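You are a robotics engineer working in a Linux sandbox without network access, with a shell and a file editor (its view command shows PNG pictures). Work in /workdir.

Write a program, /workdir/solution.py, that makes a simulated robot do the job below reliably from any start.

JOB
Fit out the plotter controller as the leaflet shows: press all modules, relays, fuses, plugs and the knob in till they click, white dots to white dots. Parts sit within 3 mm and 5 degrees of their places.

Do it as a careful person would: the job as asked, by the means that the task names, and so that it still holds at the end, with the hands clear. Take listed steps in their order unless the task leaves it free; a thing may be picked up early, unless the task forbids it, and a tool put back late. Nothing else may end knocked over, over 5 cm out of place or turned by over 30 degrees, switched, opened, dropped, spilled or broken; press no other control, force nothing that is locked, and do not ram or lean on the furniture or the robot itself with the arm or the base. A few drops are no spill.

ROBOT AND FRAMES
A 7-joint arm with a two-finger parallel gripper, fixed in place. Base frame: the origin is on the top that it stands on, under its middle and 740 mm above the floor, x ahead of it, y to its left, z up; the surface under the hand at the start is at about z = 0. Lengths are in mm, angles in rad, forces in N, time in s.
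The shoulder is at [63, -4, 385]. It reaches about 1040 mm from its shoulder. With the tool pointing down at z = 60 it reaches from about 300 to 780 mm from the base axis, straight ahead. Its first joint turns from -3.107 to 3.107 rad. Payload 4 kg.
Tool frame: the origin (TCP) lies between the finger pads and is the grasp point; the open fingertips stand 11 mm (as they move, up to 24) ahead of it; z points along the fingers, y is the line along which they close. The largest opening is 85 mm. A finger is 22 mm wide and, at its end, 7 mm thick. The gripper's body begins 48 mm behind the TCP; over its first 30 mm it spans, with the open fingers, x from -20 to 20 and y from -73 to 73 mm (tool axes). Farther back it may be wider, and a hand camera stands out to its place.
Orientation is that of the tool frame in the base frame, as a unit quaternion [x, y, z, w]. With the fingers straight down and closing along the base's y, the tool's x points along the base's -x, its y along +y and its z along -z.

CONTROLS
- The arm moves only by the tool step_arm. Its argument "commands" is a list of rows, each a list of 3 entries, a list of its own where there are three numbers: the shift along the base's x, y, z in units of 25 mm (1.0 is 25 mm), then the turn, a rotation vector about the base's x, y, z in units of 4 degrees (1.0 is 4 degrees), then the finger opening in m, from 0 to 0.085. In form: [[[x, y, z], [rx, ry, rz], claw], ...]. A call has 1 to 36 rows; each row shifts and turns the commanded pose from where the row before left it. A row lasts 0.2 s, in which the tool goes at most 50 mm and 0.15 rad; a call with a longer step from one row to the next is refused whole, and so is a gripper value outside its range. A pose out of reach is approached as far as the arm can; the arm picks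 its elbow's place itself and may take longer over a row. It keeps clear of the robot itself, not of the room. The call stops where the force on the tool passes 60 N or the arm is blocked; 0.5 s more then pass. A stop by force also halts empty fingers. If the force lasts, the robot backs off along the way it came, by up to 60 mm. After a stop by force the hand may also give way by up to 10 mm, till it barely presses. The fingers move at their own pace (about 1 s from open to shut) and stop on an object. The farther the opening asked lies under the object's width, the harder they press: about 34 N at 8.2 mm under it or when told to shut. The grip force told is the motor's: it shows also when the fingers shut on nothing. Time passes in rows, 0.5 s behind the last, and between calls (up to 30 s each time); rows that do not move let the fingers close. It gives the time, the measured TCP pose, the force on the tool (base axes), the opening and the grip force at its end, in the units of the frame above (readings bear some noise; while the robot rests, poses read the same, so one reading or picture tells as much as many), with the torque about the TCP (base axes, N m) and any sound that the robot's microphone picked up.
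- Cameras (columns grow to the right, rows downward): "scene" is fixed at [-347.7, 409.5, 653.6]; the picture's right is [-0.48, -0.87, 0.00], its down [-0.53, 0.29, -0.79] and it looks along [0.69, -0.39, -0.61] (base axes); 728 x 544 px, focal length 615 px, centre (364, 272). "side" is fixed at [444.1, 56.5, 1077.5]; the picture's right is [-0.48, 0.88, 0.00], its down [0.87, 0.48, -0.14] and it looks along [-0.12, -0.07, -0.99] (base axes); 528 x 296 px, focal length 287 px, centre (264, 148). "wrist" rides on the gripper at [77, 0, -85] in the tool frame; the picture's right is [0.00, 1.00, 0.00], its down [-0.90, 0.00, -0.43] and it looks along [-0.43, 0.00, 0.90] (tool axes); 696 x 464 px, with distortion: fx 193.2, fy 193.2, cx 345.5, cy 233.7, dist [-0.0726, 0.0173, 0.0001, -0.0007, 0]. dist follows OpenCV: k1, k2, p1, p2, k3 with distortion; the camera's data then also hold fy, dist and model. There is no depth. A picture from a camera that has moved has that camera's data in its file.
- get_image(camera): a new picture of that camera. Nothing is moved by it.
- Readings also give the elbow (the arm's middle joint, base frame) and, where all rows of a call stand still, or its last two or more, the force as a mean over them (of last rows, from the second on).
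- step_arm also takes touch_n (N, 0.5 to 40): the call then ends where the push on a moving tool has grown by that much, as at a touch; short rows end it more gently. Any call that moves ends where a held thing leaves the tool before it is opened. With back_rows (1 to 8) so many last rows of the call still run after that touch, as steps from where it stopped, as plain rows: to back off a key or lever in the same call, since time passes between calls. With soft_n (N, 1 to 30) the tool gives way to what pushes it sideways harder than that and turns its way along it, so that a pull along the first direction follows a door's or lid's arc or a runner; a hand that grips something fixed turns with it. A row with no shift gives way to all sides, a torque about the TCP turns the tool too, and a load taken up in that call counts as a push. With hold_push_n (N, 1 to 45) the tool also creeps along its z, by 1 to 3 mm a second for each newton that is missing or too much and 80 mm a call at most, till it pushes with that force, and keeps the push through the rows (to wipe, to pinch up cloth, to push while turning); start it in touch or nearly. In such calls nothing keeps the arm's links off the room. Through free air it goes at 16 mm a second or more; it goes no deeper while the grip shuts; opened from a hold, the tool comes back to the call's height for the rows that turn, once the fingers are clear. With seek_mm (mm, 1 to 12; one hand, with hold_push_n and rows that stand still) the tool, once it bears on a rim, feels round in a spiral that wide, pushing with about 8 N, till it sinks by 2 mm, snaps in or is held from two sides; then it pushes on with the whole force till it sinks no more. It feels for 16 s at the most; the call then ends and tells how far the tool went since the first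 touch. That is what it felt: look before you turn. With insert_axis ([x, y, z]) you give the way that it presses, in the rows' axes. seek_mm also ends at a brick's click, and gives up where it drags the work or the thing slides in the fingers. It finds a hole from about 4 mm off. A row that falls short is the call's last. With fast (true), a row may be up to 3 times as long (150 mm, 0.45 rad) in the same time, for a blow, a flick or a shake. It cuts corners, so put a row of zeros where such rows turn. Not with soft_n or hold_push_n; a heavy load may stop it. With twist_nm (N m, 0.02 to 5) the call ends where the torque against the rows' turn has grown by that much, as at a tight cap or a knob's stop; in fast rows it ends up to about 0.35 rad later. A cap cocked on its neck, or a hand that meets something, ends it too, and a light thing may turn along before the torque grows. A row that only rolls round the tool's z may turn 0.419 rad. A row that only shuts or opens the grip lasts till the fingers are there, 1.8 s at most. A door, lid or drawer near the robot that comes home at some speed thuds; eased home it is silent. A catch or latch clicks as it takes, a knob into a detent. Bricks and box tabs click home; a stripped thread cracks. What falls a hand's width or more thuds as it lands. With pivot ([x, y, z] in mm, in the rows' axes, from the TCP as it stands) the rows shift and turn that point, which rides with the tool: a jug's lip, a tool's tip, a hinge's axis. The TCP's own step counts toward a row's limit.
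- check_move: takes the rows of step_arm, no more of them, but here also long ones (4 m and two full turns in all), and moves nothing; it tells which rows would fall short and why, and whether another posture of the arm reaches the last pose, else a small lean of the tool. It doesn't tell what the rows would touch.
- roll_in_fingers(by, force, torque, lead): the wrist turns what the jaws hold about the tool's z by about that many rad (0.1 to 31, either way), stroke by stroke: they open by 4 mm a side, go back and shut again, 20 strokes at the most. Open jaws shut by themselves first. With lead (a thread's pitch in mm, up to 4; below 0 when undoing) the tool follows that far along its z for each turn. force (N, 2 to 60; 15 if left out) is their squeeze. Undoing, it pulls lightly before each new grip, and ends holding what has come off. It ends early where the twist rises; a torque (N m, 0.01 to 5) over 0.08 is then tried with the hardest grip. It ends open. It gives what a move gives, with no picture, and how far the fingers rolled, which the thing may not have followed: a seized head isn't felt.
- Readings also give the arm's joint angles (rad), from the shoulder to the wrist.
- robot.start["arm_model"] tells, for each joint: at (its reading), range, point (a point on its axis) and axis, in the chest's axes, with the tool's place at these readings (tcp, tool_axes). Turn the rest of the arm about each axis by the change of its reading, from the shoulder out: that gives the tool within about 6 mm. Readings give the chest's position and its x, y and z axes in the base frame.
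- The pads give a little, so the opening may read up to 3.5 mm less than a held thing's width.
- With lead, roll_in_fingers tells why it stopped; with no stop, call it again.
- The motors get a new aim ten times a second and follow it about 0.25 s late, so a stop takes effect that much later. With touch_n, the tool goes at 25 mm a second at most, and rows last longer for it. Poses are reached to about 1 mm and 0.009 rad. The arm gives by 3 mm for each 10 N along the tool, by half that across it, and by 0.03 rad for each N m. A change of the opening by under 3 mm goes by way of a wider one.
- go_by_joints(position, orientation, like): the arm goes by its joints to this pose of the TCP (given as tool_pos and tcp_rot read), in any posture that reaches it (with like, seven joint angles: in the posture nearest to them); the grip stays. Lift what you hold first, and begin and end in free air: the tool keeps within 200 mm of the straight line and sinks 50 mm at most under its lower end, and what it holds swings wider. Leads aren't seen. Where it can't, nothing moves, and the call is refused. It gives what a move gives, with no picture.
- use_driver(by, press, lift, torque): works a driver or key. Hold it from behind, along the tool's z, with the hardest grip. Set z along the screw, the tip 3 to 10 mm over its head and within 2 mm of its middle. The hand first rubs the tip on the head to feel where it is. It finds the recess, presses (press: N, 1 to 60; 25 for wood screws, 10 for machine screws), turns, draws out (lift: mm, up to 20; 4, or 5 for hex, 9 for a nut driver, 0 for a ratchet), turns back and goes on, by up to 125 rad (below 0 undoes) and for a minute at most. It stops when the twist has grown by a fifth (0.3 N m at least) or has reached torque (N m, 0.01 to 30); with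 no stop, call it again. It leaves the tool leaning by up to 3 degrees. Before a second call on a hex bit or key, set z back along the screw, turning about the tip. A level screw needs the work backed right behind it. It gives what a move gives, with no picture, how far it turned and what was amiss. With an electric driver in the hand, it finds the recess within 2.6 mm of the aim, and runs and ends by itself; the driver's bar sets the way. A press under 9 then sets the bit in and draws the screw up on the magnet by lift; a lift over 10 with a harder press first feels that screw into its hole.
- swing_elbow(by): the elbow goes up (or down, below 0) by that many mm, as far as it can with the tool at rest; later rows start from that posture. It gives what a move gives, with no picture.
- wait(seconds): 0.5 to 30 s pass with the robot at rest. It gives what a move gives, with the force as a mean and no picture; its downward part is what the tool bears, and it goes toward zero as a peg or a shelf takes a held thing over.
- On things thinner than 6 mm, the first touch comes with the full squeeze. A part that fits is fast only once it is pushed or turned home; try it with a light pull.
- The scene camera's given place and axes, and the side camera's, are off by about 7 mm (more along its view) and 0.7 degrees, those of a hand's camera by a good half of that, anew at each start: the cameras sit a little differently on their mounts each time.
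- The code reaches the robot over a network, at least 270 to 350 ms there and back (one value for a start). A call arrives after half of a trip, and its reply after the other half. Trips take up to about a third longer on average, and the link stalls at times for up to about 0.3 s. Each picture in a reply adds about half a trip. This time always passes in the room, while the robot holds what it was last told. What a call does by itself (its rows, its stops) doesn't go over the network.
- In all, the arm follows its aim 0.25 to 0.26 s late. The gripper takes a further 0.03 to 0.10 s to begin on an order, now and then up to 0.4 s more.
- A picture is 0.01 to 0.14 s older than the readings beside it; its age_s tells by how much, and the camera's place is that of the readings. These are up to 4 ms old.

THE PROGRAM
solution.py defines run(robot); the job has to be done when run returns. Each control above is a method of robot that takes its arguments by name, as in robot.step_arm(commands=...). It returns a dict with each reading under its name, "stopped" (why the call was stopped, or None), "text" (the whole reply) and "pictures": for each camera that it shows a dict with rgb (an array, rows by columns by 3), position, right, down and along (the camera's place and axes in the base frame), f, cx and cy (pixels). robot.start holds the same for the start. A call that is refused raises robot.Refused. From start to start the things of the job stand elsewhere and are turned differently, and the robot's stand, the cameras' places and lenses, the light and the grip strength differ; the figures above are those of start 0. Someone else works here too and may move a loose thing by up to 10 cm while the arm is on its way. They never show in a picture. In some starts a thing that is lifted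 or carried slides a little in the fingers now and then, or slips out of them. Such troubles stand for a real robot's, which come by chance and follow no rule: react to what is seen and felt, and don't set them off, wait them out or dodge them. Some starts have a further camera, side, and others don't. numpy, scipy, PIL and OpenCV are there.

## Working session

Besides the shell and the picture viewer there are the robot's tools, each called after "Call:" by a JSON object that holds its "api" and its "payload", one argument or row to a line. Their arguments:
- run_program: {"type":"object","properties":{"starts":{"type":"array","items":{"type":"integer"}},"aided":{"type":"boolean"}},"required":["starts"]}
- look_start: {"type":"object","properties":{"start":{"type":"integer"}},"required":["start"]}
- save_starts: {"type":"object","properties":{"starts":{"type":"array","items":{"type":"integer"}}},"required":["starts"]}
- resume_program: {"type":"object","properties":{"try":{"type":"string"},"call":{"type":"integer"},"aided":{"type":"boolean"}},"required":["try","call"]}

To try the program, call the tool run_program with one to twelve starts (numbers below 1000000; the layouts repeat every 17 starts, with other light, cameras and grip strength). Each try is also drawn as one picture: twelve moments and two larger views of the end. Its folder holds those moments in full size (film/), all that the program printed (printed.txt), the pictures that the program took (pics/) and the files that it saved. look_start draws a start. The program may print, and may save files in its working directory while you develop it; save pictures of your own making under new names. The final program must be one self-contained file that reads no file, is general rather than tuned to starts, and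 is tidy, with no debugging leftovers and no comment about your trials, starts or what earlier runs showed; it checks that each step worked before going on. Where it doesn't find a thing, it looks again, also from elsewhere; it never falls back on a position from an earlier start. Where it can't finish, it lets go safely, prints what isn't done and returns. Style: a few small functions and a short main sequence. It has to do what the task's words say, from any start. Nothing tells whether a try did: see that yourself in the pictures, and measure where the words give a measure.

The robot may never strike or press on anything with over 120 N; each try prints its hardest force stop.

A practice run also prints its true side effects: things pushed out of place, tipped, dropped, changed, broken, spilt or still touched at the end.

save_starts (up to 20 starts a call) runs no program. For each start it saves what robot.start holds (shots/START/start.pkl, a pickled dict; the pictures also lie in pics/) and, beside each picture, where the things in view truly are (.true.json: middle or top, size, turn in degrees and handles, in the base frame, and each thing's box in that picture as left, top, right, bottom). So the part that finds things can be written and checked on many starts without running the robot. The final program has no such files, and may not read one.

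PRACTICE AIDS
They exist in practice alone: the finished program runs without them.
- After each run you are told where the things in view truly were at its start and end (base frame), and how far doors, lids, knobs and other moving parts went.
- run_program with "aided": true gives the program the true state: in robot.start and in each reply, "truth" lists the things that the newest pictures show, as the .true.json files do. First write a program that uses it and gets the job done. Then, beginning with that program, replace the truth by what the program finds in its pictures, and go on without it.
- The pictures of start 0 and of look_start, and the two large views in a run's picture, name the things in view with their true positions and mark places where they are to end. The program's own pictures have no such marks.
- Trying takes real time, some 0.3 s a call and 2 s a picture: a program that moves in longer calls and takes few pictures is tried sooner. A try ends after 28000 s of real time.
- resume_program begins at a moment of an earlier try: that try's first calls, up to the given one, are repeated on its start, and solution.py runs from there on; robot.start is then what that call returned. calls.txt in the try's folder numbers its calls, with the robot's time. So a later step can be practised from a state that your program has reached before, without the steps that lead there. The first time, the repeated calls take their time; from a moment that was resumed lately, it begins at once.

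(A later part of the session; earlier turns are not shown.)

Call:
{"api": "run_program", "payload": {
  "starts": [2040,2041,2042,2043,2044,2045,2046,2047,2048,2049,2050,2051]
}}

```text
start 2040: the program crashed; ended at 2324 s after 955 calls; force stops 0; side effects: none; picture: runs/027_start2040/film.png
truly, at the start (base frame, mm): controller main board middle [378.0, 95.0, 21.0], turned -45.0 degrees; purple driver module middle [285.0, 339.0, 11.0], turned -96.0 degrees; purple driver module middle [327.0, 254.0, 20.0], turned 57.0 degrees; purple driver module middle [309.0, -55.0, 11.0], turned -1.0 degrees; purple driver module middle [403.0, 233.0, 11.0], turned 6.0 degrees; green motor plug middle [254.0, -12.0, 11.0], turned -122.0 degrees; green motor plug middle [470.0, -83.0, 20.0], turned 125.0 degrees; green motor plug middle [444.0, -25.0, 6.0], turned -118.0 degrees; green motor plug middle [426.0, -147.0, 20.0], turned -123.0 degrees; orange power plug middle [423.0, -203.0, 8.0], turned -145.0 degrees; red blade fuse middle [562.0, -2.0, 13.0], turned 57.0 degrees; yellow blade fuse middle [585.0, -83.0, 12.0], turned 17.0 degrees; blue relay middle [689.0, 39.0, 11.0], turned 132.0 degrees; blue relay middle [684.0, -179.0, 11.0], turned 168.0 degrees; red processor module middle [207.0, 154.0, 18.0], turned 77.0 degrees; grey display module middle [54.0, 307.0, 13.0], turned 3.0 degrees
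truly, at the end (base frame, mm): controller main board middle [378.0, 95.0, 21.0], turned -45.0 degrees; purple driver module middle [329.0, 159.0, 33.0], turned -45.0 degrees; purple driver module middle [388.0, 100.0, 33.0], turned -45.0 degrees; purple driver module middle [400.0, 63.0, 28.0], turned -30.0 degrees; purple driver module middle [418.0, 70.0, 33.0], turned -45.0 degrees; green motor plug middle [449.0, 101.0, 34.0], turned -45.0 degrees; green motor plug middle [390.0, 161.0, 34.0], turned -45.0 degrees; green motor plug middle [360.0, 190.0, 34.0], turned -45.0 degrees; green motor plug middle [419.0, 131.0, 34.0], turned -45.0 degrees; orange power plug middle [477.0, 73.0, 34.0], turned -45.0 degrees; red blade fuse middle [562.0, -2.0, 13.0], turned 57.0 degrees; yellow blade fuse middle [585.0, -83.0, 12.0], turned 17.0 degrees; blue relay middle [689.0, 39.0, 11.0], turned 132.0 degrees; blue relay middle [684.0, -179.0, 11.0], turned 168.0 degrees; red processor module middle [207.0, 154.0, 18.0], turned 77.0 degrees; grey display module middle [54.0, 307.0, 13.0], turned 3.0 degrees
Traceback (most recent call last):
  File "solution.py", line 1748, in run
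    try: _run(Spy(robot))
         ~~~~^^^^^^^^^^^^
  File "solution.py", line 1669, in run
    fitter.fit_all(kind)
    ~~~~~~~~~~~~~~^^^^^^
  File "solution.py", line 1637, in fit_all
    bench.search(kind, backward=self.setbacks % 4 == 3)
    ~~~~~~~~~~~~^^^^^^^^^^^^^^^^^^^^^^^^^^^^^^^^^^^^^^^
  File "solution.py", line 1261, in search
    look(kind.colour)
    ~~~~^^^^^^^^^^^^^
  File "solution.py", line 1709, in g
    t=_time.process_time();r=f(*a,**k)
                             ~^^^^^^^^
  File "solution.py", line 1234, in search_table
    if any(map(self.missing, colours)) and (more := self.look_into_nooks(views)):
                                                    ~~~~~~~~~~~~~~~~~~~~^^^^^^^
  File "solution.py", line 1709, in g
    t=_time.process_time();r=f(*a,**k)
                             ~^^^^^^^^
  File "solution.py", line 1227, in look_into_nooks
    more += self.off_board([self.look_at(nook, 200, 15)])
                            ~~~~~~~~~~~~^^^^^^^^^^^^^^^
  File "solution.py", line 1070, in look_at
    arm.travel(poses[some[best]], postures[best], obstacles)
    ~~~~~~~~~~^^^^^^^^^^^^^^^^^^^^^^^^^^^^^^^^^^^^^^^^^^^^^^
  File "solution.py", line 553, in travel
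    arrived = self.swing(joints)
  File "solution.py", line 538, in swing
    self.call(self.robot.go_by_joints, position=self.aim[:3, 3].tolist(), like=joints.tolist(),
    ~~~~~~~~~^^^^^^^^^^^^^^^^^^^^^^^^^^^^^^^^^^^^^^^^^^^^^^^^^^^^^^^^^^^^^^^^^^^^^^^^^^^^^^^^^^
  File "solution.py", line 500, in call
    self.read(control(**arguments))
    ~~~~~~~~~^^^^^^^^^^^^^^^^^^^^^^
  File "solution.py", line 1710, in g
    if after: after(r,round(_time.process_time()-t,1),*a,**k)
              ~~~~~^^^^^^^^^^^^^^^^^^^^^^^^^^^^^^^^^^^^^^^^^^
  File "solution.py", line 1740, in _inhand
    assert _time.time()-_T0<3000,'dev time limit'
           ^^^^^^^^^^^^^^^^^^^^^
AssertionError: dev time limit

start 2041: the program crashed; ended at 2106 s after 844 calls; force stops 0; side effects: none; picture: runs/027_start2041/film.png
truly, at the start (base frame, mm): controller main board middle [350.0, -335.0, 21.0], turned 180.0 degrees; purple driver module middle [586.0, -218.0, 20.0], turned 180.0 degrees; purple driver module middle [247.0, -458.0, 11.0], turned -79.0 degrees; purple driver module middle [617.0, -388.0, 20.0], turned -140.0 degrees; purple driver module middle [573.0, -161.0, 11.0], turned 31.0 degrees; green motor plug middle [-106.0, -328.0, 11.0], turned 117.0 degrees; green motor plug middle [80.0, -406.0, 20.0], turned -37.0 degrees; green motor plug middle [202.0, -351.0, 6.0], turned 73.0 degrees; green motor plug middle [77.0, -586.0, 11.0], turned 119.0 degrees; orange power plug middle [508.0, -293.0, 20.0], turned 105.0 degrees; red blade fuse middle [350.0, -169.0, 3.0], turned -44.0 degrees; yellow blade fuse middle [293.0, -231.0, 3.0], turned 34.0 degrees; blue relay middle [-5.0, -270.0, 20.0], turned 113.0 degrees; blue relay middle [245.0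, -191.0, 11.0], turned 32.0 degrees; red processor module middle [662.0, -430.0, 18.0], turned -150.0 degrees; grey display module middle [611.0, -262.0, 17.0], turned 12.0 degrees
truly, at the end (base frame, mm): controller main board middle [350.0, -335.0, 21.0], turned 180.0 degrees; purple driver module middle [430.0, -345.0, 33.0], turned -180.0 degrees; purple driver module middle [346.0, -345.0, 33.0], turned 180.0 degrees; purple driver module middle [388.0, -345.0, 33.0], turned 180.0 degrees; purple driver module middle [304.0, -345.0, 33.0], turned 180.0 degrees; green motor plug middle [346.0, -389.0, 34.0], turned 180.0 degrees; green motor plug middle [430.0, -389.0, 34.0], turned 180.0 degrees; green motor plug middle [304.0, -389.0, 34.0], turned 180.0 degrees; green motor plug middle [388.0, -389.0, 34.0], turned 180.0 degrees; orange power plug middle [264.0, -389.0, 34.0], turned 180.0 degrees; red blade fuse middle [264.0, -357.0, 32.0], turned 180.0 degrees; yellow blade fuse middle [264.0, -325.0, 32.0], turned 180.0 degrees; blue relay middle [-5.0, -270.0, 20.0], turned 113.0 degrees; blue relay middle [245.0, -191.0, 11.0], turned 32.0 degrees; red processor module middle [427.0, -293.0, 31.0], turned 180.0 degrees; grey display module middle [330.0, -307.0, 34.0], turned -175.0 degrees
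Traceback (most recent call last):
  File "solution.py", line 1748, in run
    try: _run(Spy(robot))
         ~~~~^^^^^^^^^^^^
  File "solution.py", line 1669, in run
    fitter.fit_all(kind)
    ~~~~~~~~~~~~~~^^^^^^
  File "solution.py", line 1637, in fit_all
    bench.search(kind, backward=self.setbacks % 4 == 3)
    ~~~~~~~~~~~~^^^^^^^^^^^^^^^^^^^^^^^^^^^^^^^^^^^^^^^
  File "solution.py", line 1261, in search
    look(kind.colour)
    ~~~~^^^^^^^^^^^^^
  File "solution.py", line 1709, in g
    t=_time.process_time();r=f(*a,**k)
                             ~^^^^^^^^
  File "solution.py", line 1241, in search_near
    self.follow_up(spots(self.off_board(views), frame, ((-170, 171), (-170, 171), (4, 21))), [colour])
    ~~~~~~~~~~~~~~^^^^^^^^^^^^^^^^^^^^^^^^^^^^^^^^^^^^^^^^^^^^^^^^^^^^^^^^^^^^^^^^^^^^^^^^^^^^^^^^^^^^
  File "solution.py", line 1205, in follow_up
    part = self.inspect(spot, colour)
  File "solution.py", line 1709, in g
    t=_time.process_time();r=f(*a,**k)
                             ~^^^^^^^^
  File "solution.py", line 1187, in inspect
    views.append(self.look_at(part.middle, 100, 45, views))
                 ~~~~~~~~~~~~^^^^^^^^^^^^^^^^^^^^^^^^^^^^^
  File "solution.py", line 1070, in look_at
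    arm.travel(poses[some[best]], postures[best], obstacles)
    ~~~~~~~~~~^^^^^^^^^^^^^^^^^^^^^^^^^^^^^^^^^^^^^^^^^^^^^^
  File "solution.py", line 553, in travel
    arrived = self.swing(joints)
  File "solution.py", line 538, in swing
    self.call(self.robot.go_by_joints, position=self.aim[:3, 3].tolist(), like=joints.tolist(),
    ~~~~~~~~~^^^^^^^^^^^^^^^^^^^^^^^^^^^^^^^^^^^^^^^^^^^^^^^^^^^^^^^^^^^^^^^^^^^^^^^^^^^^^^^^^^
  File "solution.py", line 500, in call
    self.read(control(**arguments))
    ~~~~~~~~~^^^^^^^^^^^^^^^^^^^^^^
  File "solution.py", line 1710, in g
    if after: after(r,round(_time.process_time()-t,1),*a,**k)
              ~~~~~^^^^^^^^^^^^^^^^^^^^^^^^^^^^^^^^^^^^^^^^^^
  File "solution.py", line 1740, in _inhand
    assert _time.time()-_T0<3000,'dev time limit'
           ^^^^^^^^^^^^^^^^^^^^^
AssertionError: dev time limit

start 2042: the program crashed; ended at 2008 s after 766 calls; force stops 0; side effects: none; picture: runs/027_start2042/film.png
truly, at the start (base frame, mm): controller main board middle [335.0, 400.0, 21.0], turned -90.0 degrees; purple driver module middle [414.0, 676.0, 20.0], turned 31.0 degrees; purple driver module middle [158.0, 479.0, 11.0], turned 178.0 degrees; purple driver module middle [222.0, 549.0, 20.0], turned -74.0 degrees; purple driver module middle [171.0, 688.0, 11.0], turned -138.0 degrees; green motor plug middle [147.0, 398.0, 11.0], turned -104.0 degrees; green motor plug middle [216.0, 407.0, 11.0], turned -32.0 degrees; green motor plug middle [498.0, 27.0, 11.0], turned 166.0 degrees; green motor plug middle [330.0, 195.0, 20.0], turned -153.0 degrees; orange power plug middle [268.0, 116.0, 20.0], turned -133.0 degrees; red blade fuse middle [381.0, 264.0, 6.0], turned -153.0 degrees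; yellow blade fuse middle [355.0, 76.0, 12.0], turned 178.0 degrees; blue relay middle [159.0, 240.0, 8.0], turned -87.0 degrees; blue relay middle [362.0, 12.0, 11.0], turned -124.0 degrees; red processor module middle [246.0, 716.0, 18.0], turned 116.0 degrees; grey display module middle [181.0, 552.0, 12.0], turned -98.0 degrees
truly, at the end (base frame, mm): controller main board middle [335.0, 400.0, 21.0], turned -90.0 degrees; purple driver module middle [345.0, 354.0, 33.0], turned -90.0 degrees; purple driver module middle [345.0, 438.0, 33.0], turned -90.0 degrees; purple driver module middle [345.0, 480.0, 33.0], turned -90.0 degrees; purple driver module middle [345.0, 396.0, 33.0], turned -90.0 degrees; green motor plug middle [389.0, 438.0, 34.0], turned -90.0 degrees; green motor plug middle [389.0, 354.0, 34.0], turned -90.0 degrees; green motor plug middle [389.0, 480.0, 34.0], turned -90.0 degrees; green motor plug middle [389.0, 396.0, 34.0], turned -90.0 degrees; orange power plug middle [389.0, 314.0, 34.0], turned -90.0 degrees; red blade fuse middle [383.0, 268.0, 3.0], turned -155.0 degrees; yellow blade fuse middle [325.0, 314.0, 32.0], turned 90.0 degrees; blue relay middle [159.0, 240.0, 8.0], turned -87.0 degrees; blue relay middle [362.0, 12.0, 11.0], turned -124.0 degrees; red processor module middle [246.0, 716.0, 18.0], turned 116.0 degrees; grey display module middle [181.0, 552.0, 12.0], turned -98.0 degrees
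Traceback (most recent call last):
  File "solution.py", line 1748, in run
    try: _run(Spy(robot))
         ~~~~^^^^^^^^^^^^
  File "solution.py", line 1669, in run
    fitter.fit_all(kind)
    ~~~~~~~~~~~~~~^^^^^^
  File "solution.py", line 1638, in fit_all
    self.advance(bench.next_part(kind))
    ~~~~~~~~~~~~^^^^^^^^^^^^^^^^^^^^^^^
  File "solution.py", line 1709, in g
    t=_time.process_time();r=f(*a,**k)
                             ~^^^^^^^^
  File "solution.py", line 1625, in advance
    self.pick_up(part, grasp)
    ~~~~~~~~~~~~^^^^^^^^^^^^^
  File "solution.py", line 1709, in g
    t=_time.process_time();r=f(*a,**k)
                             ~^^^^^^^^
  File "solution.py", line 1504, in pick_up
    self.bench.set_fingers(grasp.width + SWEEP + 0.5)
    ~~~~~~~~~~~~~~~~~~~~~~^^^^^^^^^^^^^^^^^^^^^^^^^^^
  File "solution.py", line 1079, in set_fingers
    self.arm.set_fingers(opening)
    ~~~~~~~~~~~~~~~~~~~~^^^^^^^^^
  File "solution.py", line 526, in set_fingers
    self.send([np.zeros(6)] * 3)
    ~~~~~~~~~^^^^^^^^^^^^^^^^^^^
  File "solution.py", line 507, in send
    self.call(self.robot.step_arm, commands=rows, **options)
    ~~~~~~~~~^^^^^^^^^^^^^^^^^^^^^^^^^^^^^^^^^^^^^^^^^^^^^^^
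  File "solution.py", line 500, in call
    self.read(control(**arguments))
    ~~~~~~~~~^^^^^^^^^^^^^^^^^^^^^^
  File "solution.py", line 1710, in g
    if after: after(r,round(_time.process_time()-t,1),*a,**k)
              ~~~~~^^^^^^^^^^^^^^^^^^^^^^^^^^^^^^^^^^^^^^^^^^
  File "solution.py", line 1740, in _inhand
    assert _time.time()-_T0<3000,'dev time limit'
           ^^^^^^^^^^^^^^^^^^^^^
AssertionError: dev time limit

start 2043: the program crashed; ended at 1954 s after 712 calls; force stops 0; side effects: none; picture: runs/027_start2043/film.png
truly, at the start (base frame, mm): controller main board middle [450.0, -285.0, 21.0], turned 180.0 degrees; purple driver module middle [822.0, -287.0, 20.0], turned -94.0 degrees; purple driver module middle [703.0, -219.0, 20.0], turned 93.0 degrees; purple driver module middle [773.0, -159.0, 20.0], turned -33.0 degrees; purple driver module middle [327.0, -403.0, 11.0], turned -75.0 degrees; green motor plug middle [203.0, -145.0, 20.0], turned -156.0 degrees; green motor plug middle [93.0, -238.0, 20.0], turned 169.0 degrees; green motor plug middle [338.0, -132.0, 6.0], turned -118.0 degrees; green motor plug middle [222.0, -286.0, 20.0], turned 157.0 degrees; orange power plug middle [361.0, -90.0, 11.0], turned 28.0 degrees; red blade fuse middle [114.0, -170.0, 12.0], turned 163.0 degrees; yellow blade fuse middle [318.0, -27.0, 3.0], turned -155.0 degrees; blue relay middle [106.0, -360.0, 17.0], turned 90.0 degrees; blue relay middle [300.0, -204.0, 20.0], turned 28.0 degrees; red processor module middle [455.0, -165.0, 9.0], turned -28.0 degrees; grey display module middle [626.0, -205.0, 17.0], turned -123.0 degrees
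truly, at the end (base frame, mm): controller main board middle [450.0, -285.0, 21.0], turned -180.0 degrees; purple driver module middle [530.0, -295.0, 33.0], turned -180.0 degrees; purple driver module middle [381.0, -319.0, 28.0], turned 14.0 degrees; purple driver module middle [446.0, -295.0, 33.0], turned 180.0 degrees; purple driver module middle [404.0, -295.0, 33.0], turned -180.0 degrees; green motor plug middle [488.0, -339.0, 34.0], turned 180.0 degrees; green motor plug middle [404.0, -339.0, 34.0], turned 180.0 degrees; green motor plug middle [530.0, -339.0, 34.0], turned 180.0 degrees; green motor plug middle [446.0, -339.0, 34.0], turned 180.0 degrees; orange power plug middle [364.0, -339.0, 34.0], turned 179.0 degrees; red blade fuse middle [114.0, -170.0, 12.0], turned 163.0 degrees; yellow blade fuse middle [318.0, -27.0, 3.0], turned -155.0 degrees; blue relay middle [106.0, -360.0, 17.0], turned 97.0 degrees; blue relay middle [300.0, -204.0, 20.0], turned 27.0 degrees; red processor module middle [455.0, -165.0, 9.0], turned -28.0 degrees; grey display module middle [626.0, -205.0, 17.0], turned -123.0 degrees
Traceback (most recent call last):
  File "solution.py", line 1748, in run
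    try: _run(Spy(robot))
         ~~~~^^^^^^^^^^^^
  File "solution.py", line 1669, in run
    fitter.fit_all(kind)
    ~~~~~~~~~~~~~~^^^^^^
  File "solution.py", line 1638, in fit_all
    self.advance(bench.next_part(kind))
    ~~~~~~~~~~~~^^^^^^^^^^^^^^^^^^^^^^^
  File "solution.py", line 1709, in g
    t=_time.process_time();r=f(*a,**k)
                             ~^^^^^^^^
  File "solution.py", line 1627, in advance
    self.slide(part)
    ~~~~~~~~~~^^^^^^
  File "solution.py", line 1709, in g
    t=_time.process_time();r=f(*a,**k)
                             ~^^^^^^^^
  File "solution.py", line 1553, in slide
    bench.set_fingers(0)
    ~~~~~~~~~~~~~~~~~^^^
  File "solution.py", line 1079, in set_fingers
    self.arm.set_fingers(opening)
    ~~~~~~~~~~~~~~~~~~~~^^^^^^^^^
  File "solution.py", line 526, in set_fingers
    self.send([np.zeros(6)] * 3)
    ~~~~~~~~~^^^^^^^^^^^^^^^^^^^
  File "solution.py", line 507, in send
    self.call(self.robot.step_arm, commands=rows, **options)
    ~~~~~~~~~^^^^^^^^^^^^^^^^^^^^^^^^^^^^^^^^^^^^^^^^^^^^^^^
  File "solution.py", line 500, in call
    self.read(control(**arguments))
    ~~~~~~~~~^^^^^^^^^^^^^^^^^^^^^^
  File "solution.py", line 1710, in g
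    if after: after(r,round(_time.process_time()-t,1),*a,**k)
              ~~~~~^^^^^^^^^^^^^^^^^^^^^^^^^^^^^^^^^^^^^^^^^^
  File "solution.py", line 1740, in _inhand
    assert _time.time()-_T0<3000,'dev time limit'
           ^^^^^^^^^^^^^^^^^^^^^
AssertionError: dev time limit

start 2044: the program crashed; ended at 2078 s after 809 calls; force stops 0; side effects: plotter display is still touched; picture: runs/027_start2044/film.png
truly, at the start (base frame, mm): controller main board middle [439.0, -115.0, 21.0], turned 99.0 degrees; purple driver module middle [829.0, -445.0, 11.0], turned -151.0 degrees; purple driver module middle [672.0, -96.0, 11.0], turned -126.0 degrees; purple driver module middle [381.0, -322.0, 11.0], turned -91.0 degrees; purple driver module middle [700.0, -204.0, 20.0], turned 97.0 degrees; green motor plug middle [246.0, -244.0, 20.0], turned 69.0 degrees; green motor plug middle [50.0, -272.0, 6.0], turned 118.0 degrees; green motor plug middle [81.0, -408.0, 6.0], turned 17.0 degrees; green motor plug middle [35.0, -207.0, 6.0], turned -93.0 degrees; orange power plug middle [581.0, -255.0, 11.0], turned 56.0 degrees; red blade fuse middle [129.0, -397.0, 3.0], turned 93.0 degrees; yellow blade fuse middle [345.0, -373.0, 3.0], turned 117.0 degrees; blue relay middle [440.0, -371.0, 11.0], turned 13.0 degrees; blue relay middle [207.0, -485.0, 11.0], turned 137.0 degrees; red processor module middle [649.0, -165.0, 18.0], turned 75.0 degrees; grey display module middle [795.0, -183.0, 17.0], turned 24.0 degrees
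truly, at the end (base frame, mm): controller main board middle [439.0, -115.0, 21.0], turned 99.0 degrees; purple driver module middle [441.0, -196.0, 33.0], turned 99.0 degrees; purple driver module middle [435.0, -154.0, 33.0], turned 99.0 degrees; purple driver module middle [422.0, -71.0, 33.0], turned 99.0 degrees; purple driver module middle [429.0, -113.0, 33.0], turned 98.0 degrees; green motor plug middle [379.0, -78.0, 34.0], turned 99.0 degrees; green motor plug middle [385.0, -119.0, 34.0], turned 98.0 degrees; green motor plug middle [391.0, -160.0, 34.0], turned 99.0 degrees; green motor plug middle [397.0, -202.0, 34.0], turned 98.0 degrees; orange power plug middle [373.0, -38.0, 34.0], turned 98.0 degrees; blue relay middle [440.0, -371.0, 11.0], turned 13.0 degrees; blue relay middle [207.0, -485.0, 11.0], turned 137.0 degrees; red processor module middle [492.0, -185.0, 31.0], turned 99.0 degrees; grey display module middle [461.0, -289.0, 52.0], turned -90.0 degrees; black menu knob middle [613.0, -254.0, 17.0], turned 100.0 degrees; plotter controller leaflet middle [569.0, -515.0, 133.0], turned 179.0 degrees
Traceback (most recent call last):
  File "solution.py", line 1748, in run
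    try: _run(Spy(robot))
         ~~~~^^^^^^^^^^^^
  File "solution.py", line 1669, in run
    fitter.fit_all(kind)
    ~~~~~~~~~~~~~~^^^^^^
  File "solution.py", line 1638, in fit_all
    self.advance(bench.next_part(kind))
    ~~~~~~~~~~~~^^^^^^^^^^^^^^^^^^^^^^^
  File "solution.py", line 1709, in g
    t=_time.process_time();r=f(*a,**k)
                             ~^^^^^^^^
  File "solution.py", line 1617, in advance
    self.pick_up(part, grasp)
    ~~~~~~~~~~~~^^^^^^^^^^^^^
  File "solution.py", line 1709, in g
    t=_time.process_time();r=f(*a,**k)
                             ~^^^^^^^^
  File "solution.py", line 1523, in pick_up
    arm.glide(backed_off(shift(-6 * Z) @ arm.aim))
    ~~~~~~~~~^^^^^^^^^^^^^^^^^^^^^^^^^^^^^^^^^^^^^
  File "solution.py", line 514, in glide
    self.send([step / count] * count + [np.zeros(6)] * rest, **options)
    ~~~~~~~~~^^^^^^^^^^^^^^^^^^^^^^^^^^^^^^^^^^^^^^^^^^^^^^^^^^^^^^^^^^
  File "solution.py", line 507, in send
    self.call(self.robot.step_arm, commands=rows, **options)
    ~~~~~~~~~^^^^^^^^^^^^^^^^^^^^^^^^^^^^^^^^^^^^^^^^^^^^^^^
  File "solution.py", line 500, in call
    self.read(control(**arguments))
    ~~~~~~~~~^^^^^^^^^^^^^^^^^^^^^^
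  File "solution.py", line 1710, in g
    if after: after(r,round(_time.process_time()-t,1),*a,**k)
              ~~~~~^^^^^^^^^^^^^^^^^^^^^^^^^^^^^^^^^^^^^^^^^^
  File "solution.py", line 1740, in _inhand
    assert _time.time()-_T0<3000,'dev time limit'
           ^^^^^^^^^^^^^^^^^^^^^
AssertionError: dev time limit

start 2045: the program crashed; ended at 2101 s after 852 calls; force stops 0; side effects: none; picture: runs/027_start2045/film.png
truly, at the start (base frame, mm): controller main board middle [391.0, -94.0, 21.0], turned -136.0 degrees; purple driver module middle [324.0, 140.0, 11.0], turned 151.0 degrees; purple driver module middle [613.0, -35.0, 11.0], turned -69.0 degrees; purple driver module middle [480.0, 206.0, 20.0], turned -114.0 degrees; purple driver module middle [397.0, 134.0, 20.0], turned 170.0 degrees; green motor plug middle [212.0, -274.0, 20.0], turned -173.0 degrees; green motor plug middle [54.0, -296.0, 20.0], turned 64.0 degrees; green motor plug middle [267.0, -150.0, 6.0], turned 129.0 degrees; green motor plug middle [234.0, -476.0, 11.0], turned 140.0 degrees; orange power plug middle [220.0, -400.0, 11.0], turned 61.0 degrees; red blade fuse middle [192.0, -305.0, 12.0], turned -118.0 degrees; yellow blade fuse middle [187.0, -93.0, 3.0], turned 41.0 degrees; blue relay middle [78.0, -365.0, 10.0], turned -176.0 degrees; blue relay middle [261.0, -68.0, 11.0], turned -159.0 degrees; red processor module middle [692.0, -73.0, 9.0], turned 68.0 degrees; grey display module middle [658.0, 143.0, 17.0], turned 35.0 degrees
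truly, at the end (base frame, mm): controller main board middle [391.0, -94.0, 21.0], turned -136.0 degrees; purple driver module middle [395.0, -104.0, 33.0], turned -136.0 degrees; purple driver module middle [365.0, -133.0, 33.0], turned -136.0 degrees; purple driver module middle [425.0, -74.0, 33.0], turned -136.0 degrees; purple driver module middle [455.0, -45.0, 33.0], turned -136.0 degrees; green motor plug middle [426.0, -135.0, 34.0], turned -136.0 degrees; green motor plug middle [486.0, -76.0, 34.0], turned -135.0 degrees; green motor plug middle [396.0, -165.0, 34.0], turned -135.0 degrees; green motor plug middle [456.0, -105.0, 34.0], turned -136.0 degrees; orange power plug middle [367.0, -192.0, 34.0], turned -136.0 degrees; red blade fuse middle [192.0, -305.0, 12.0], turned -118.0 degrees; yellow blade fuse middle [340.0, -150.0, 23.0], turned 161.0 degrees; blue relay middle [78.0, -365.0, 10.0], turned -176.0 degrees; blue relay middle [261.0, -68.0, 11.0], turned -159.0 degrees; red processor module middle [692.0, -73.0, 9.0], turned 68.0 degrees; grey display module middle [658.0, 143.0, 17.0], turned 35.0 degrees
Traceback (most recent call last):
  File "solution.py", line 1748, in run
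    try: _run(Spy(robot))
         ~~~~^^^^^^^^^^^^
  File "solution.py", line 1669, in run
    fitter.fit_all(kind)
    ~~~~~~~~~~~~~~^^^^^^
  File "solution.py", line 1638, in fit_all
    self.advance(bench.next_part(kind))
    ~~~~~~~~~~~~^^^^^^^^^^^^^^^^^^^^^^^
  File "solution.py", line 1709, in g
    t=_time.process_time();r=f(*a,**k)
                             ~^^^^^^^^
  File "solution.py", line 1627, in advance
    self.slide(part)
    ~~~~~~~~~~^^^^^^
  File "solution.py", line 1709, in g
    t=_time.process_time();r=f(*a,**k)
                             ~^^^^^^^^
  File "solution.py", line 1553, in slide
    bench.set_fingers(0)
    ~~~~~~~~~~~~~~~~~^^^
  File "solution.py", line 1079, in set_fingers
    self.arm.set_fingers(opening)
    ~~~~~~~~~~~~~~~~~~~~^^^^^^^^^
  File "solution.py", line 526, in set_fingers
    self.send([np.zeros(6)] * 3)
    ~~~~~~~~~^^^^^^^^^^^^^^^^^^^
  File "solution.py", line 507, in send
    self.call(self.robot.step_arm, commands=rows, **options)
    ~~~~~~~~~^^^^^^^^^^^^^^^^^^^^^^^^^^^^^^^^^^^^^^^^^^^^^^^
  File "solution.py", line 500, in call
    self.read(control(**arguments))
    ~~~~~~~~~^^^^^^^^^^^^^^^^^^^^^^
  File "solution.py", line 1710, in g
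    if after: after(r,round(_time.process_time()-t,1),*a,**k)
              ~~~~~^^^^^^^^^^^^^^^^^^^^^^^^^^^^^^^^^^^^^^^^^^
  File "solution.py", line 1740, in _inhand
    assert _time.time()-_T0<3000,'dev time limit'
           ^^^^^^^^^^^^^^^^^^^^^
AssertionError: dev time limit

start 2046: the program crashed; ended at 2144 s after 861 calls; force stops 0; side effects: none; picture: runs/027_start2046/film.png
truly, at the start (base frame, mm): controller main board middle [350.0, -335.0, 21.0], turned 180.0 degrees; purple driver module middle [612.0, -235.0, 20.0], turned 71.0 degrees; purple driver module middle [710.0, -231.0, 20.0], turned 75.0 degrees; purple driver module middle [542.0, -207.0, 20.0], turned -97.0 degrees; purple driver module middle [589.0, -144.0, 11.0], turned 83.0 degrees; green motor plug middle [-70.0, -296.0, 11.0], turned -120.0 degrees; green motor plug middle [144.0, -219.0, 20.0], turned -133.0 degrees; green motor plug middle [81.0, -264.0, 20.0], turned 113.0 degrees; green motor plug middle [220.0, -279.0, 6.0], turned -92.0 degrees; orange power plug middle [348.0, -152.0, 11.0], turned 174.0 degrees; red blade fuse middle [235.0, -226.0, 3.0], turned -163.0 degrees; yellow blade fuse middle [-5.0, -422.0, 12.0], turned -148.0 degrees; blue relay middle [415.0, -108.0, 11.0], turned -118.0 degrees; blue relay middle [81.0, -498.0, 11.0], turned -117.0 degrees; red processor module middle [586.0, -339.0, 18.0], turned 55.0 degrees; grey display module middle [511.0, -307.0, 17.0], turned -10.0 degrees
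truly, at the end (base frame, mm): controller main board middle [350.0, -335.0, 21.0], turned -180.0 degrees; purple driver module middle [430.0, -345.0, 33.0], turned -180.0 degrees; purple driver module middle [388.0, -345.0, 33.0], turned -180.0 degrees; purple driver module middle [304.0, -345.0, 33.0], turned -180.0 degrees; purple driver module middle [346.0, -345.0, 33.0], turned -180.0 degrees; green motor plug middle [304.0, -389.0, 34.0], turned 180.0 degrees; green motor plug middle [388.0, -389.0, 34.0], turned -180.0 degrees; green motor plug middle [346.0, -389.0, 34.0], turned 180.0 degrees; green motor plug middle [430.0, -389.0, 34.0], turned 180.0 degrees; orange power plug middle [264.0, -389.0, 34.0], turned -180.0 degrees; red blade fuse middle [264.0, -357.0, 32.0], turned -180.0 degrees; yellow blade fuse middle [264.0, -325.0, 32.0], turned 0.0 degrees; blue relay middle [415.0, -108.0, 11.0], turned -118.0 degrees; blue relay middle [81.0, -498.0, 11.0], turned -117.0 degrees; red processor module middle [366.0, -236.0, 10.0], turned -153.0 degrees; grey display module middle [510.0, -306.0, 17.0], turned -10.0 degrees
Traceback (most recent call last):
  File "solution.py", line 1748, in run
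    try: _run(Spy(robot))
         ~~~~^^^^^^^^^^^^
  File "solution.py", line 1669, in run
    fitter.fit_all(kind)
    ~~~~~~~~~~~~~~^^^^^^
  File "solution.py", line 1637, in fit_all
    bench.search(kind, backward=self.setbacks % 4 == 3)
    ~~~~~~~~~~~~^^^^^^^^^^^^^^^^^^^^^^^^^^^^^^^^^^^^^^^
  File "solution.py", line 1260, in search
    self.set_fingers(85)
    ~~~~~~~~~~~~~~~~^^^^
  File "solution.py", line 1079, in set_fingers
    self.arm.set_fingers(opening)
    ~~~~~~~~~~~~~~~~~~~~^^^^^^^^^
  File "solution.py", line 526, in set_fingers
    self.send([np.zeros(6)] * 3)
    ~~~~~~~~~^^^^^^^^^^^^^^^^^^^
  File "solution.py", line 507, in send
    self.call(self.robot.step_arm, commands=rows, **options)
    ~~~~~~~~~^^^^^^^^^^^^^^^^^^^^^^^^^^^^^^^^^^^^^^^^^^^^^^^
  File "solution.py", line 500, in call
    self.read(control(**arguments))
    ~~~~~~~~~^^^^^^^^^^^^^^^^^^^^^^
  File "solution.py", line 1710, in g
    if after: after(r,round(_time.process_time()-t,1),*a,**k)
              ~~~~~^^^^^^^^^^^^^^^^^^^^^^^^^^^^^^^^^^^^^^^^^^
  File "solution.py", line 1740, in _inhand
    assert _time.time()-_T0<3000,'dev time limit'
           ^^^^^^^^^^^^^^^^^^^^^
AssertionError: dev time limit

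start 2047: the program crashed; ended at 2354 s after 946 calls; force stops 0; side effects: none; picture: runs/027_start2047/film.png
truly, at the start (base frame, mm): controller main board middle [370.0, 200.0, 21.0], turned -94.0 degrees; purple driver module middle [228.0, 575.0, 20.0], turned 148.0 degrees; purple driver module middle [333.0, 534.0, 20.0], turned 6.0 degrees; purple driver module middle [178.0, 303.0, 11.0], turned -42.0 degrees; purple driver module middle [155.0, 215.0, 11.0], turned 102.0 degrees; green motor plug middle [572.0, -85.0, 11.0], turned -148.0 degrees; green motor plug middle [524.0, -203.0, 11.0], turned -71.0 degrees; green motor plug middle [346.0, -139.0, 20.0], turned -25.0 degrees; green motor plug middle [261.0, -57.0, 20.0], turned 145.0 degrees; orange power plug middle [423.0, -51.0, 20.0], turned -150.0 degrees; red blade fuse middle [230.0, -129.0, 12.0], turned 73.0 degrees; yellow blade fuse middle [358.0, -230.0, 3.0], turned 26.0 degrees; blue relay middle [270.0, -251.0, 11.0], turned -150.0 degrees; blue relay middle [345.0, -91.0, 20.0], turned 157.0 degrees; red processor module middle [169.0, 359.0, 14.0], turned -167.0 degrees; grey display module middle [418.0, 509.0, 17.0], turned -27.0 degrees
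truly, at the end (base frame, mm): controller main board middle [370.0, 200.0, 21.0], turned -94.0 degrees; purple driver module middle [383.0, 237.0, 33.0], turned -94.0 degrees; purple driver module middle [377.0, 154.0, 33.0], turned -94.0 degrees; purple driver module middle [385.0, 279.0, 33.0], turned -94.0 degrees; purple driver module middle [380.0, 196.0, 33.0], turned -94.0 degrees; green motor plug middle [426.0, 235.0, 34.0], turned -94.0 degrees; green motor plug middle [421.0, 151.0, 34.0], turned -94.0 degrees; green motor plug middle [429.0, 277.0, 34.0], turned -94.0 degrees; green motor plug middle [424.0, 193.0, 34.0], turned -94.0 degrees; orange power plug middle [418.0, 111.0, 34.0], turned -94.0 degrees; red blade fuse middle [230.0, -129.0, 12.0], turned 73.0 degrees; yellow blade fuse middle [382.0, 176.0, 29.0], turned 86.0 degrees; blue relay middle [270.0, -251.0, 11.0], turned -150.0 degrees; blue relay middle [345.0, -91.0, 20.0], turned 157.0 degrees; red processor module middle [169.0, 359.0, 14.0], turned -167.0 degrees; grey display module middle [418.0, 509.0, 17.0], turned -27.0 degrees
Traceback (most recent call last):
  File "solution.py", line 1748, in run
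    try: _run(Spy(robot))
         ~~~~^^^^^^^^^^^^
  File "solution.py", line 1669, in run
    fitter.fit_all(kind)
    ~~~~~~~~~~~~~~^^^^^^
  File "solution.py", line 1637, in fit_all
    bench.search(kind, backward=self.setbacks % 4 == 3)
    ~~~~~~~~~~~~^^^^^^^^^^^^^^^^^^^^^^^^^^^^^^^^^^^^^^^
  File "solution.py", line 1261, in search
    look(kind.colour)
    ~~~~^^^^^^^^^^^^^
  File "solution.py", line 1709, in g
    t=_time.process_time();r=f(*a,**k)
                             ~^^^^^^^^
  File "solution.py", line 1254, in search_board
    self.follow_up(spots(views, self.board, ((-140, 141), (-105, 106), (12, 45)), before), [colour])
    ~~~~~~~~~~~~~~^^^^^^^^^^^^^^^^^^^^^^^^^^^^^^^^^^^^^^^^^^^^^^^^^^^^^^^^^^^^^^^^^^^^^^^^^^^^^^^^^^
  File "solution.py", line 1205, in follow_up
    part = self.inspect(spot, colour)
  File "solution.py", line 1709, in g
    t=_time.process_time();r=f(*a,**k)
                             ~^^^^^^^^
  File "solution.py", line 1187, in inspect
    views.append(self.look_at(part.middle, 100, 45, views))
                 ~~~~~~~~~~~~^^^^^^^^^^^^^^^^^^^^^^^^^^^^^
  File "solution.py", line 1070, in look_at
    arm.travel(poses[some[best]], postures[best], obstacles)
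    ~~~~~~~~~~^^^^^^^^^^^^^^^^^^^^^^^^^^^^^^^^^^^^^^^^^^^^^^
  File "solution.py", line 553, in travel
    arrived = self.swing(joints)
  File "solution.py", line 538, in swing
    self.call(self.robot.go_by_joints, position=self.aim[:3, 3].tolist(), like=joints.tolist(),
    ~~~~~~~~~^^^^^^^^^^^^^^^^^^^^^^^^^^^^^^^^^^^^^^^^^^^^^^^^^^^^^^^^^^^^^^^^^^^^^^^^^^^^^^^^^^
  File "solution.py", line 500, in call
    self.read(control(**arguments))
    ~~~~~~~~~^^^^^^^^^^^^^^^^^^^^^^
  File "solution.py", line 1710, in g
    if after: after(r,round(_time.process_time()-t,1),*a,**k)
              ~~~~~^^^^^^^^^^^^^^^^^^^^^^^^^^^^^^^^^^^^^^^^^^
  File "solution.py", line 1740, in _inhand
    assert _time.time()-_T0<3000,'dev time limit'
           ^^^^^^^^^^^^^^^^^^^^^
AssertionError: dev time limit

start 2048: the program crashed; ended at 2357 s after 931 calls; force stops 0; side effects: none; picture: runs/027_start2048/film.png
truly, at the start (base frame, mm): controller main board middle [295.0, 333.0, 21.0], turned -1.0 degrees; purple driver module middle [39.0, 319.0, 20.0], turned 166.0 degrees; purple driver module middle [13.0, 476.0, 8.0], turned 5.0 degrees; purple driver module middle [53.0, 419.0, 20.0], turned 12.0 degrees; purple driver module middle [-90.0, 273.0, 11.0], turned -162.0 degrees; green motor plug middle [456.0, 233.0, 20.0], turned -35.0 degrees; green motor plug middle [641.0, 316.0, 20.0], turned 171.0 degrees; green motor plug middle [667.0, 468.0, 11.0], turned -64.0 degrees; green motor plug middle [739.0, 284.0, 11.0], turned 110.0 degrees; orange power plug middle [573.0, 240.0, 20.0], turned -80.0 degrees; red blade fuse middle [614.0, 213.0, 12.0], turned -164.0 degrees; yellow blade fuse middle [414.0, 129.0, 3.0], turned 146.0 degrees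; blue relay middle [519.0, 319.0, 20.0], turned -47.0 degrees; blue relay middle [444.0, 185.0, 11.0], turned 67.0 degrees; red processor module middle [201.0, 444.0, 9.0], turned 3.0 degrees; grey display module middle [308.0, 185.0, 8.0], turned -116.0 degrees
truly, at the end (base frame, mm): controller main board middle [295.0, 333.0, 21.0], turned -1.0 degrees; purple driver module middle [257.0, 343.0, 33.0], turned -1.0 degrees; purple driver module middle [299.0, 342.0, 33.0], turned -1.0 degrees; purple driver module middle [215.0, 343.0, 33.0], turned -1.0 degrees; purple driver module middle [341.0, 342.0, 33.0], turned 0.0 degrees; green motor plug middle [299.0, 387.0, 34.0], turned 0.0 degrees; green motor plug middle [215.0, 387.0, 34.0], turned -1.0 degrees; green motor plug middle [257.0, 387.0, 34.0], turned 0.0 degrees; green motor plug middle [342.0, 386.0, 34.0], turned -1.0 degrees; orange power plug middle [382.0, 386.0, 34.0], turned 0.0 degrees; red blade fuse middle [382.0, 354.0, 32.0], turned -1.0 degrees; yellow blade fuse middle [381.0, 322.0, 32.0], turned -1.0 degrees; blue relay middle [519.0, 319.0, 20.0], turned -47.0 degrees; blue relay middle [444.0, 185.0, 11.0], turned 67.0 degrees; red processor module middle [218.0, 291.0, 31.0], turned 0.0 degrees; grey display module middle [281.0, 326.0, 34.0], turned 99.0 degrees
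Traceback (most recent call last):
  File "solution.py", line 1748, in run
    try: _run(Spy(robot))
         ~~~~^^^^^^^^^^^^
  File "solution.py", line 1669, in run
    fitter.fit_all(kind)
    ~~~~~~~~~~~~~~^^^^^^
  File "solution.py", line 1637, in fit_all
    bench.search(kind, backward=self.setbacks % 4 == 3)
    ~~~~~~~~~~~~^^^^^^^^^^^^^^^^^^^^^^^^^^^^^^^^^^^^^^^
  File "solution.py", line 1261, in search
    look(kind.colour)
    ~~~~^^^^^^^^^^^^^
  File "solution.py", line 1709, in g
    t=_time.process_time();r=f(*a,**k)
                             ~^^^^^^^^
  File "solution.py", line 1241, in search_near
    self.follow_up(spots(self.off_board(views), frame, ((-170, 171), (-170, 171), (4, 21))), [colour])
    ~~~~~~~~~~~~~~^^^^^^^^^^^^^^^^^^^^^^^^^^^^^^^^^^^^^^^^^^^^^^^^^^^^^^^^^^^^^^^^^^^^^^^^^^^^^^^^^^^^
  File "solution.py", line 1205, in follow_up
    part = self.inspect(spot, colour)
  File "solution.py", line 1709, in g
    t=_time.process_time();r=f(*a,**k)
                             ~^^^^^^^^
  File "solution.py", line 1187, in inspect
    views.append(self.look_at(part.middle, 100, 45, views))
                 ~~~~~~~~~~~~^^^^^^^^^^^^^^^^^^^^^^^^^^^^^
  File "solution.py", line 1070, in look_at
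    arm.travel(poses[some[best]], postures[best], obstacles)
    ~~~~~~~~~~^^^^^^^^^^^^^^^^^^^^^^^^^^^^^^^^^^^^^^^^^^^^^^
  File "solution.py", line 553, in travel
    arrived = self.swing(joints)
  File "solution.py", line 538, in swing
    self.call(self.robot.go_by_joints, position=self.aim[:3, 3].tolist(), like=joints.tolist(),
    ~~~~~~~~~^^^^^^^^^^^^^^^^^^^^^^^^^^^^^^^^^^^^^^^^^^^^^^^^^^^^^^^^^^^^^^^^^^^^^^^^^^^^^^^^^^
  File "solution.py", line 500, in call
    self.read(control(**arguments))
    ~~~~~~~~~^^^^^^^^^^^^^^^^^^^^^^
  File "solution.py", line 1710, in g
    if after: after(r,round(_time.process_time()-t,1),*a,**k)
              ~~~~~^^^^^^^^^^^^^^^^^^^^^^^^^^^^^^^^^^^^^^^^^^
  File "solution.py", line 1740, in _inhand
    assert _time.time()-_T0<3000,'dev time limit'
           ^^^^^^^^^^^^^^^^^^^^^
AssertionError: dev time limit

start 2049: the program crashed; ended at 1929 s after 757 calls; force stops 0; side effects: none; picture: runs/027_start2049/film.png
truly, at the start (base frame, mm): controller main board middle [285.0, 400.0, 21.0], turned -90.0 degrees; purple driver module middle [142.0, 601.0, 20.0], turned -57.0 degrees; purple driver module middle [224.0, 711.0, 20.0], turned -31.0 degrees; purple driver module middle [399.0, 636.0, 8.0], turned -154.0 degrees; purple driver module middle [167.0, 651.0, 20.0], turned -159.0 degrees; green motor plug middle [146.0, 486.0, 11.0], turned 111.0 degrees; green motor plug middle [395.0, 478.0, 11.0], turned 4.0 degrees; green motor plug middle [107.0, 259.0, 11.0], turned 89.0 degrees; green motor plug middle [446.0, 5.0, 11.0], turned -125.0 degrees; orange power plug middle [339.0, 205.0, 20.0], turned -151.0 degrees; red blade fuse middle [358.0, 153.0, 12.0], turned -27.0 degrees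; yellow blade fuse middle [184.0, 285.0, 3.0], turned -56.0 degrees; blue relay middle [89.0, 453.0, 11.0], turned 120.0 degrees; blue relay middle [291.0, 192.0, 20.0], turned -107.0 degrees; red processor module middle [83.0, 697.0, 9.0], turned 9.0 degrees; grey display module middle [440.0, 723.0, 8.0], turned -100.0 degrees
truly, at the end (base frame, mm): controller main board middle [285.0, 400.0, 21.0], turned -90.0 degrees; purple driver module middle [295.0, 438.0, 33.0], turned -90.0 degrees; purple driver module middle [295.0, 396.0, 33.0], turned -90.0 degrees; purple driver module middle [295.0, 354.0, 33.0], turned -90.0 degrees; purple driver module middle [295.0, 480.0, 33.0], turned -90.0 degrees; green motor plug middle [339.0, 480.0, 34.0], turned -90.0 degrees; green motor plug middle [339.0, 396.0, 34.0], turned -90.0 degrees; green motor plug middle [339.0, 438.0, 34.0], turned -90.0 degrees; green motor plug middle [339.0, 354.0, 34.0], turned -90.0 degrees; orange power plug middle [339.0, 314.0, 34.0], turned -90.0 degrees; red blade fuse middle [358.0, 153.0, 12.0], turned -27.0 degrees; yellow blade fuse middle [323.0, 448.0, 23.0], turned -143.0 degrees; blue relay middle [89.0, 453.0, 11.0], turned 120.0 degrees; blue relay middle [291.0, 192.0, 20.0], turned -107.0 degrees; red processor module middle [83.0, 697.0, 9.0], turned 9.0 degrees; grey display module middle [440.0, 723.0, 8.0], turned -100.0 degrees
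Traceback (most recent call last):
  File "solution.py", line 1748, in run
    try: _run(Spy(robot))
         ~~~~^^^^^^^^^^^^
  File "solution.py", line 1669, in run
    fitter.fit_all(kind)
    ~~~~~~~~~~~~~~^^^^^^
  File "solution.py", line 1637, in fit_all
    bench.search(kind, backward=self.setbacks % 4 == 3)
    ~~~~~~~~~~~~^^^^^^^^^^^^^^^^^^^^^^^^^^^^^^^^^^^^^^^
  File "solution.py", line 1261, in search
    look(kind.colour)
    ~~~~^^^^^^^^^^^^^
  File "solution.py", line 1709, in g
    t=_time.process_time();r=f(*a,**k)
                             ~^^^^^^^^
  File "solution.py", line 1234, in search_table
    if any(map(self.missing, colours)) and (more := self.look_into_nooks(views)):
                                                    ~~~~~~~~~~~~~~~~~~~~^^^^^^^
  File "solution.py", line 1709, in g
    t=_time.process_time();r=f(*a,**k)
                             ~^^^^^^^^
  File "solution.py", line 1227, in look_into_nooks
    more += self.off_board([self.look_at(nook, 200, 15)])
                            ~~~~~~~~~~~~^^^^^^^^^^^^^^^
  File "solution.py", line 1070, in look_at
    arm.travel(poses[some[best]], postures[best], obstacles)
    ~~~~~~~~~~^^^^^^^^^^^^^^^^^^^^^^^^^^^^^^^^^^^^^^^^^^^^^^
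  File "solution.py", line 553, in travel
    arrived = self.swing(joints)
  File "solution.py", line 538, in swing
    self.call(self.robot.go_by_joints, position=self.aim[:3, 3].tolist(), like=joints.tolist(),
    ~~~~~~~~~^^^^^^^^^^^^^^^^^^^^^^^^^^^^^^^^^^^^^^^^^^^^^^^^^^^^^^^^^^^^^^^^^^^^^^^^^^^^^^^^^^
  File "solution.py", line 500, in call
    self.read(control(**arguments))
    ~~~~~~~~~^^^^^^^^^^^^^^^^^^^^^^
  File "solution.py", line 1710, in g
    if after: after(r,round(_time.process_time()-t,1),*a,**k)
              ~~~~~^^^^^^^^^^^^^^^^^^^^^^^^^^^^^^^^^^^^^^^^^^
  File "solution.py", line 1740, in _inhand
    assert _time.time()-_T0<3000,'dev time limit'
           ^^^^^^^^^^^^^^^^^^^^^
AssertionError: dev time limit

start 2050: the program crashed; ended at 2070 s after 804 calls; force stops 0; side effects: none; picture: runs/027_start2050/film.png
truly, at the start (base frame, mm): controller main board middle [357.0, 81.0, 21.0], turned 135.0 degrees; purple driver module middle [165.0, 123.0, 20.0], turned -144.0 degrees; purple driver module middle [53.0, 269.0, 20.0], turned -162.0 degrees; purple driver module middle [269.0, 421.0, 11.0], turned 55.0 degrees; purple driver module middle [432.0, 167.0, 11.0], turned -36.0 degrees; green motor plug middle [309.0, -72.0, 11.0], turned 140.0 degrees; green motor plug middle [557.0, -98.0, 20.0], turned -128.0 degrees; green motor plug middle [515.0, 116.0, 11.0], turned -72.0 degrees; green motor plug middle [485.0, -236.0, 20.0], turned 45.0 degrees; orange power plug middle [689.0, 40.0, 11.0], turned 12.0 degrees; red blade fuse middle [563.0, -2.0, 12.0], turned -90.0 degrees; yellow blade fuse middle [638.0, -179.0, 12.0], turned -137.0 degrees; blue relay middle [333.0, -102.0, 11.0], turned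 97.0 degrees; blue relay middle [817.0, -90.0, 11.0], turned -98.0 degrees; red processor module middle [121.0, 253.0, 18.0], turned -76.0 degrees; grey display module middle [285.0, 465.0, 8.0], turned -37.0 degrees
truly, at the end (base frame, mm): controller main board middle [357.0, 81.0, 21.0], turned 135.0 degrees; purple driver module middle [318.0, 107.0, 33.0], turned 135.0 degrees; purple driver module middle [377.0, 47.0, 33.0], turned 135.0 degrees; purple driver module middle [347.0, 77.0, 33.0], turned 135.0 degrees; purple driver module middle [406.0, 17.0, 33.0], turned 135.0 degrees; green motor plug middle [375.0, -13.0, 34.0], turned 135.0 degrees; green motor plug middle [286.0, 76.0, 34.0], turned 135.0 degrees; green motor plug middle [345.0, 17.0, 34.0], turned 134.0 degrees; green motor plug middle [316.0, 46.0, 34.0], turned 134.0 degrees; orange power plug middle [258.0, 105.0, 34.0], turned 135.0 degrees; red blade fuse middle [306.0, 137.0, 29.0], turned -31.0 degrees; yellow blade fuse middle [304.0, 150.0, 32.0], turned -45.0 degrees; blue relay middle [333.0, -102.0, 11.0], turned 97.0 degrees; blue relay middle [817.0, -90.0, 11.0], turned -98.0 degrees; red processor module middle [122.0, 175.0, 18.0], turned -69.0 degrees; grey display module middle [285.0, 465.0, 8.0], turned -37.0 degrees
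 in _run_code
  File "solution.py", line 1748, in run
    try: _run(Spy(robot))
         ~~~~^^^^^^^^^^^^
  File "solution.py", line 1669, in run
    fitter.fit_all(kind)
    ~~~~~~~~~~~~~~^^^^^^
  File "solution.py", line 1637, in fit_all
    bench.search(kind, backward=self.setbacks % 4 == 3)
    ~~~~~~~~~~~~^^^^^^^^^^^^^^^^^^^^^^^^^^^^^^^^^^^^^^^
  File "solution.py", line 1261, in search
    look(kind.colour)
    ~~~~^^^^^^^^^^^^^
  File "solution.py", line 1709, in g
    t=_time.process_time();r=f(*a,**k)
                             ~^^^^^^^^
  File "solution.py", line 1254, in search_board
    self.follow_up(spots(views, self.board, ((-140, 141), (-105, 106), (12, 45)), before), [colour])
    ~~~~~~~~~~~~~~^^^^^^^^^^^^^^^^^^^^^^^^^^^^^^^^^^^^^^^^^^^^^^^^^^^^^^^^^^^^^^^^^^^^^^^^^^^^^^^^^^
  File "solution.py", line 1205, in follow_up
    part = self.inspect(spot, colour)
  File "solution.py", line 1709, in g
    t=_time.process_time();r=f(*a,**k)
                             ~^^^^^^^^
  File "solution.py", line 1177, in inspect
    views = self.look_over([spot] * 3, 100, 35, vary=True)
  File "solution.py", line 1086, in look_over
    views.append(self.look_at(target, distance, slant, views if vary else ()))
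                 ~~~~~~~~~~~~^^^^^^^^^^^^^^^^^^^^^^^^^^^^^^^^^^^^^^^^^^^^^^^^
  File "solution.py", line 1070, in look_at
    arm.travel(poses[some[best]], postures[best], obstacles)
    ~~~~~~~~~~^^^^^^^^^^^^^^^^^^^^^^^^^^^^^^^^^^^^^^^^^^^^^^
  File "solution.py", line 553, in travel
    arrived = self.swing(joints)
  File "solution.py", line 538, in swing
    self.call(self.robot.go_by_joints, position=self.aim[:3, 3].tolist(), like=joints.tolist(),
    ~~~~~~~~~^^^^^^^^^^^^^^^^^^^^^^^^^^^^^^^^^^^^^^^^^^^^^^^^^^^^^^^^^^^^^^^^^^^^^^^^^^^^^^^^^^
              orientation=Rotation.from_matrix(self.aim[:3, :3]).as_quat().tolist())
              ^^^^^^^^^^^^^^^^^^^^^^^^^^^^^^^^^^^^^^^^^^^^^^^^^^^^^^^^^^^^^^^^^^^^^^
  File "solution.py", line 500, in call
    self.read(control(**arguments))
    ~~~~~~~~~^^^^^^^^^^^^^^^^^^^^^^
  File "solution.py", line 1710, in g
    if after: after(r,round(_time.process_time()-t,1),*a,**k)
              ~~~~~^^^^^^^^^^^^^^^^^^^^^^^^^^^^^^^^^^^^^^^^^^
  File "solution.py", line 1740, in _inhand
    assert _time.time()-_T0<3000,'dev time limit'
           ^^^^^^^^^^^^^^^^^^^^^
AssertionError: dev time limit

start 2051: the program crashed; ended at 2381 s after 939 calls; force stops 0; side effects: none; picture: runs/027_start2051/film.png
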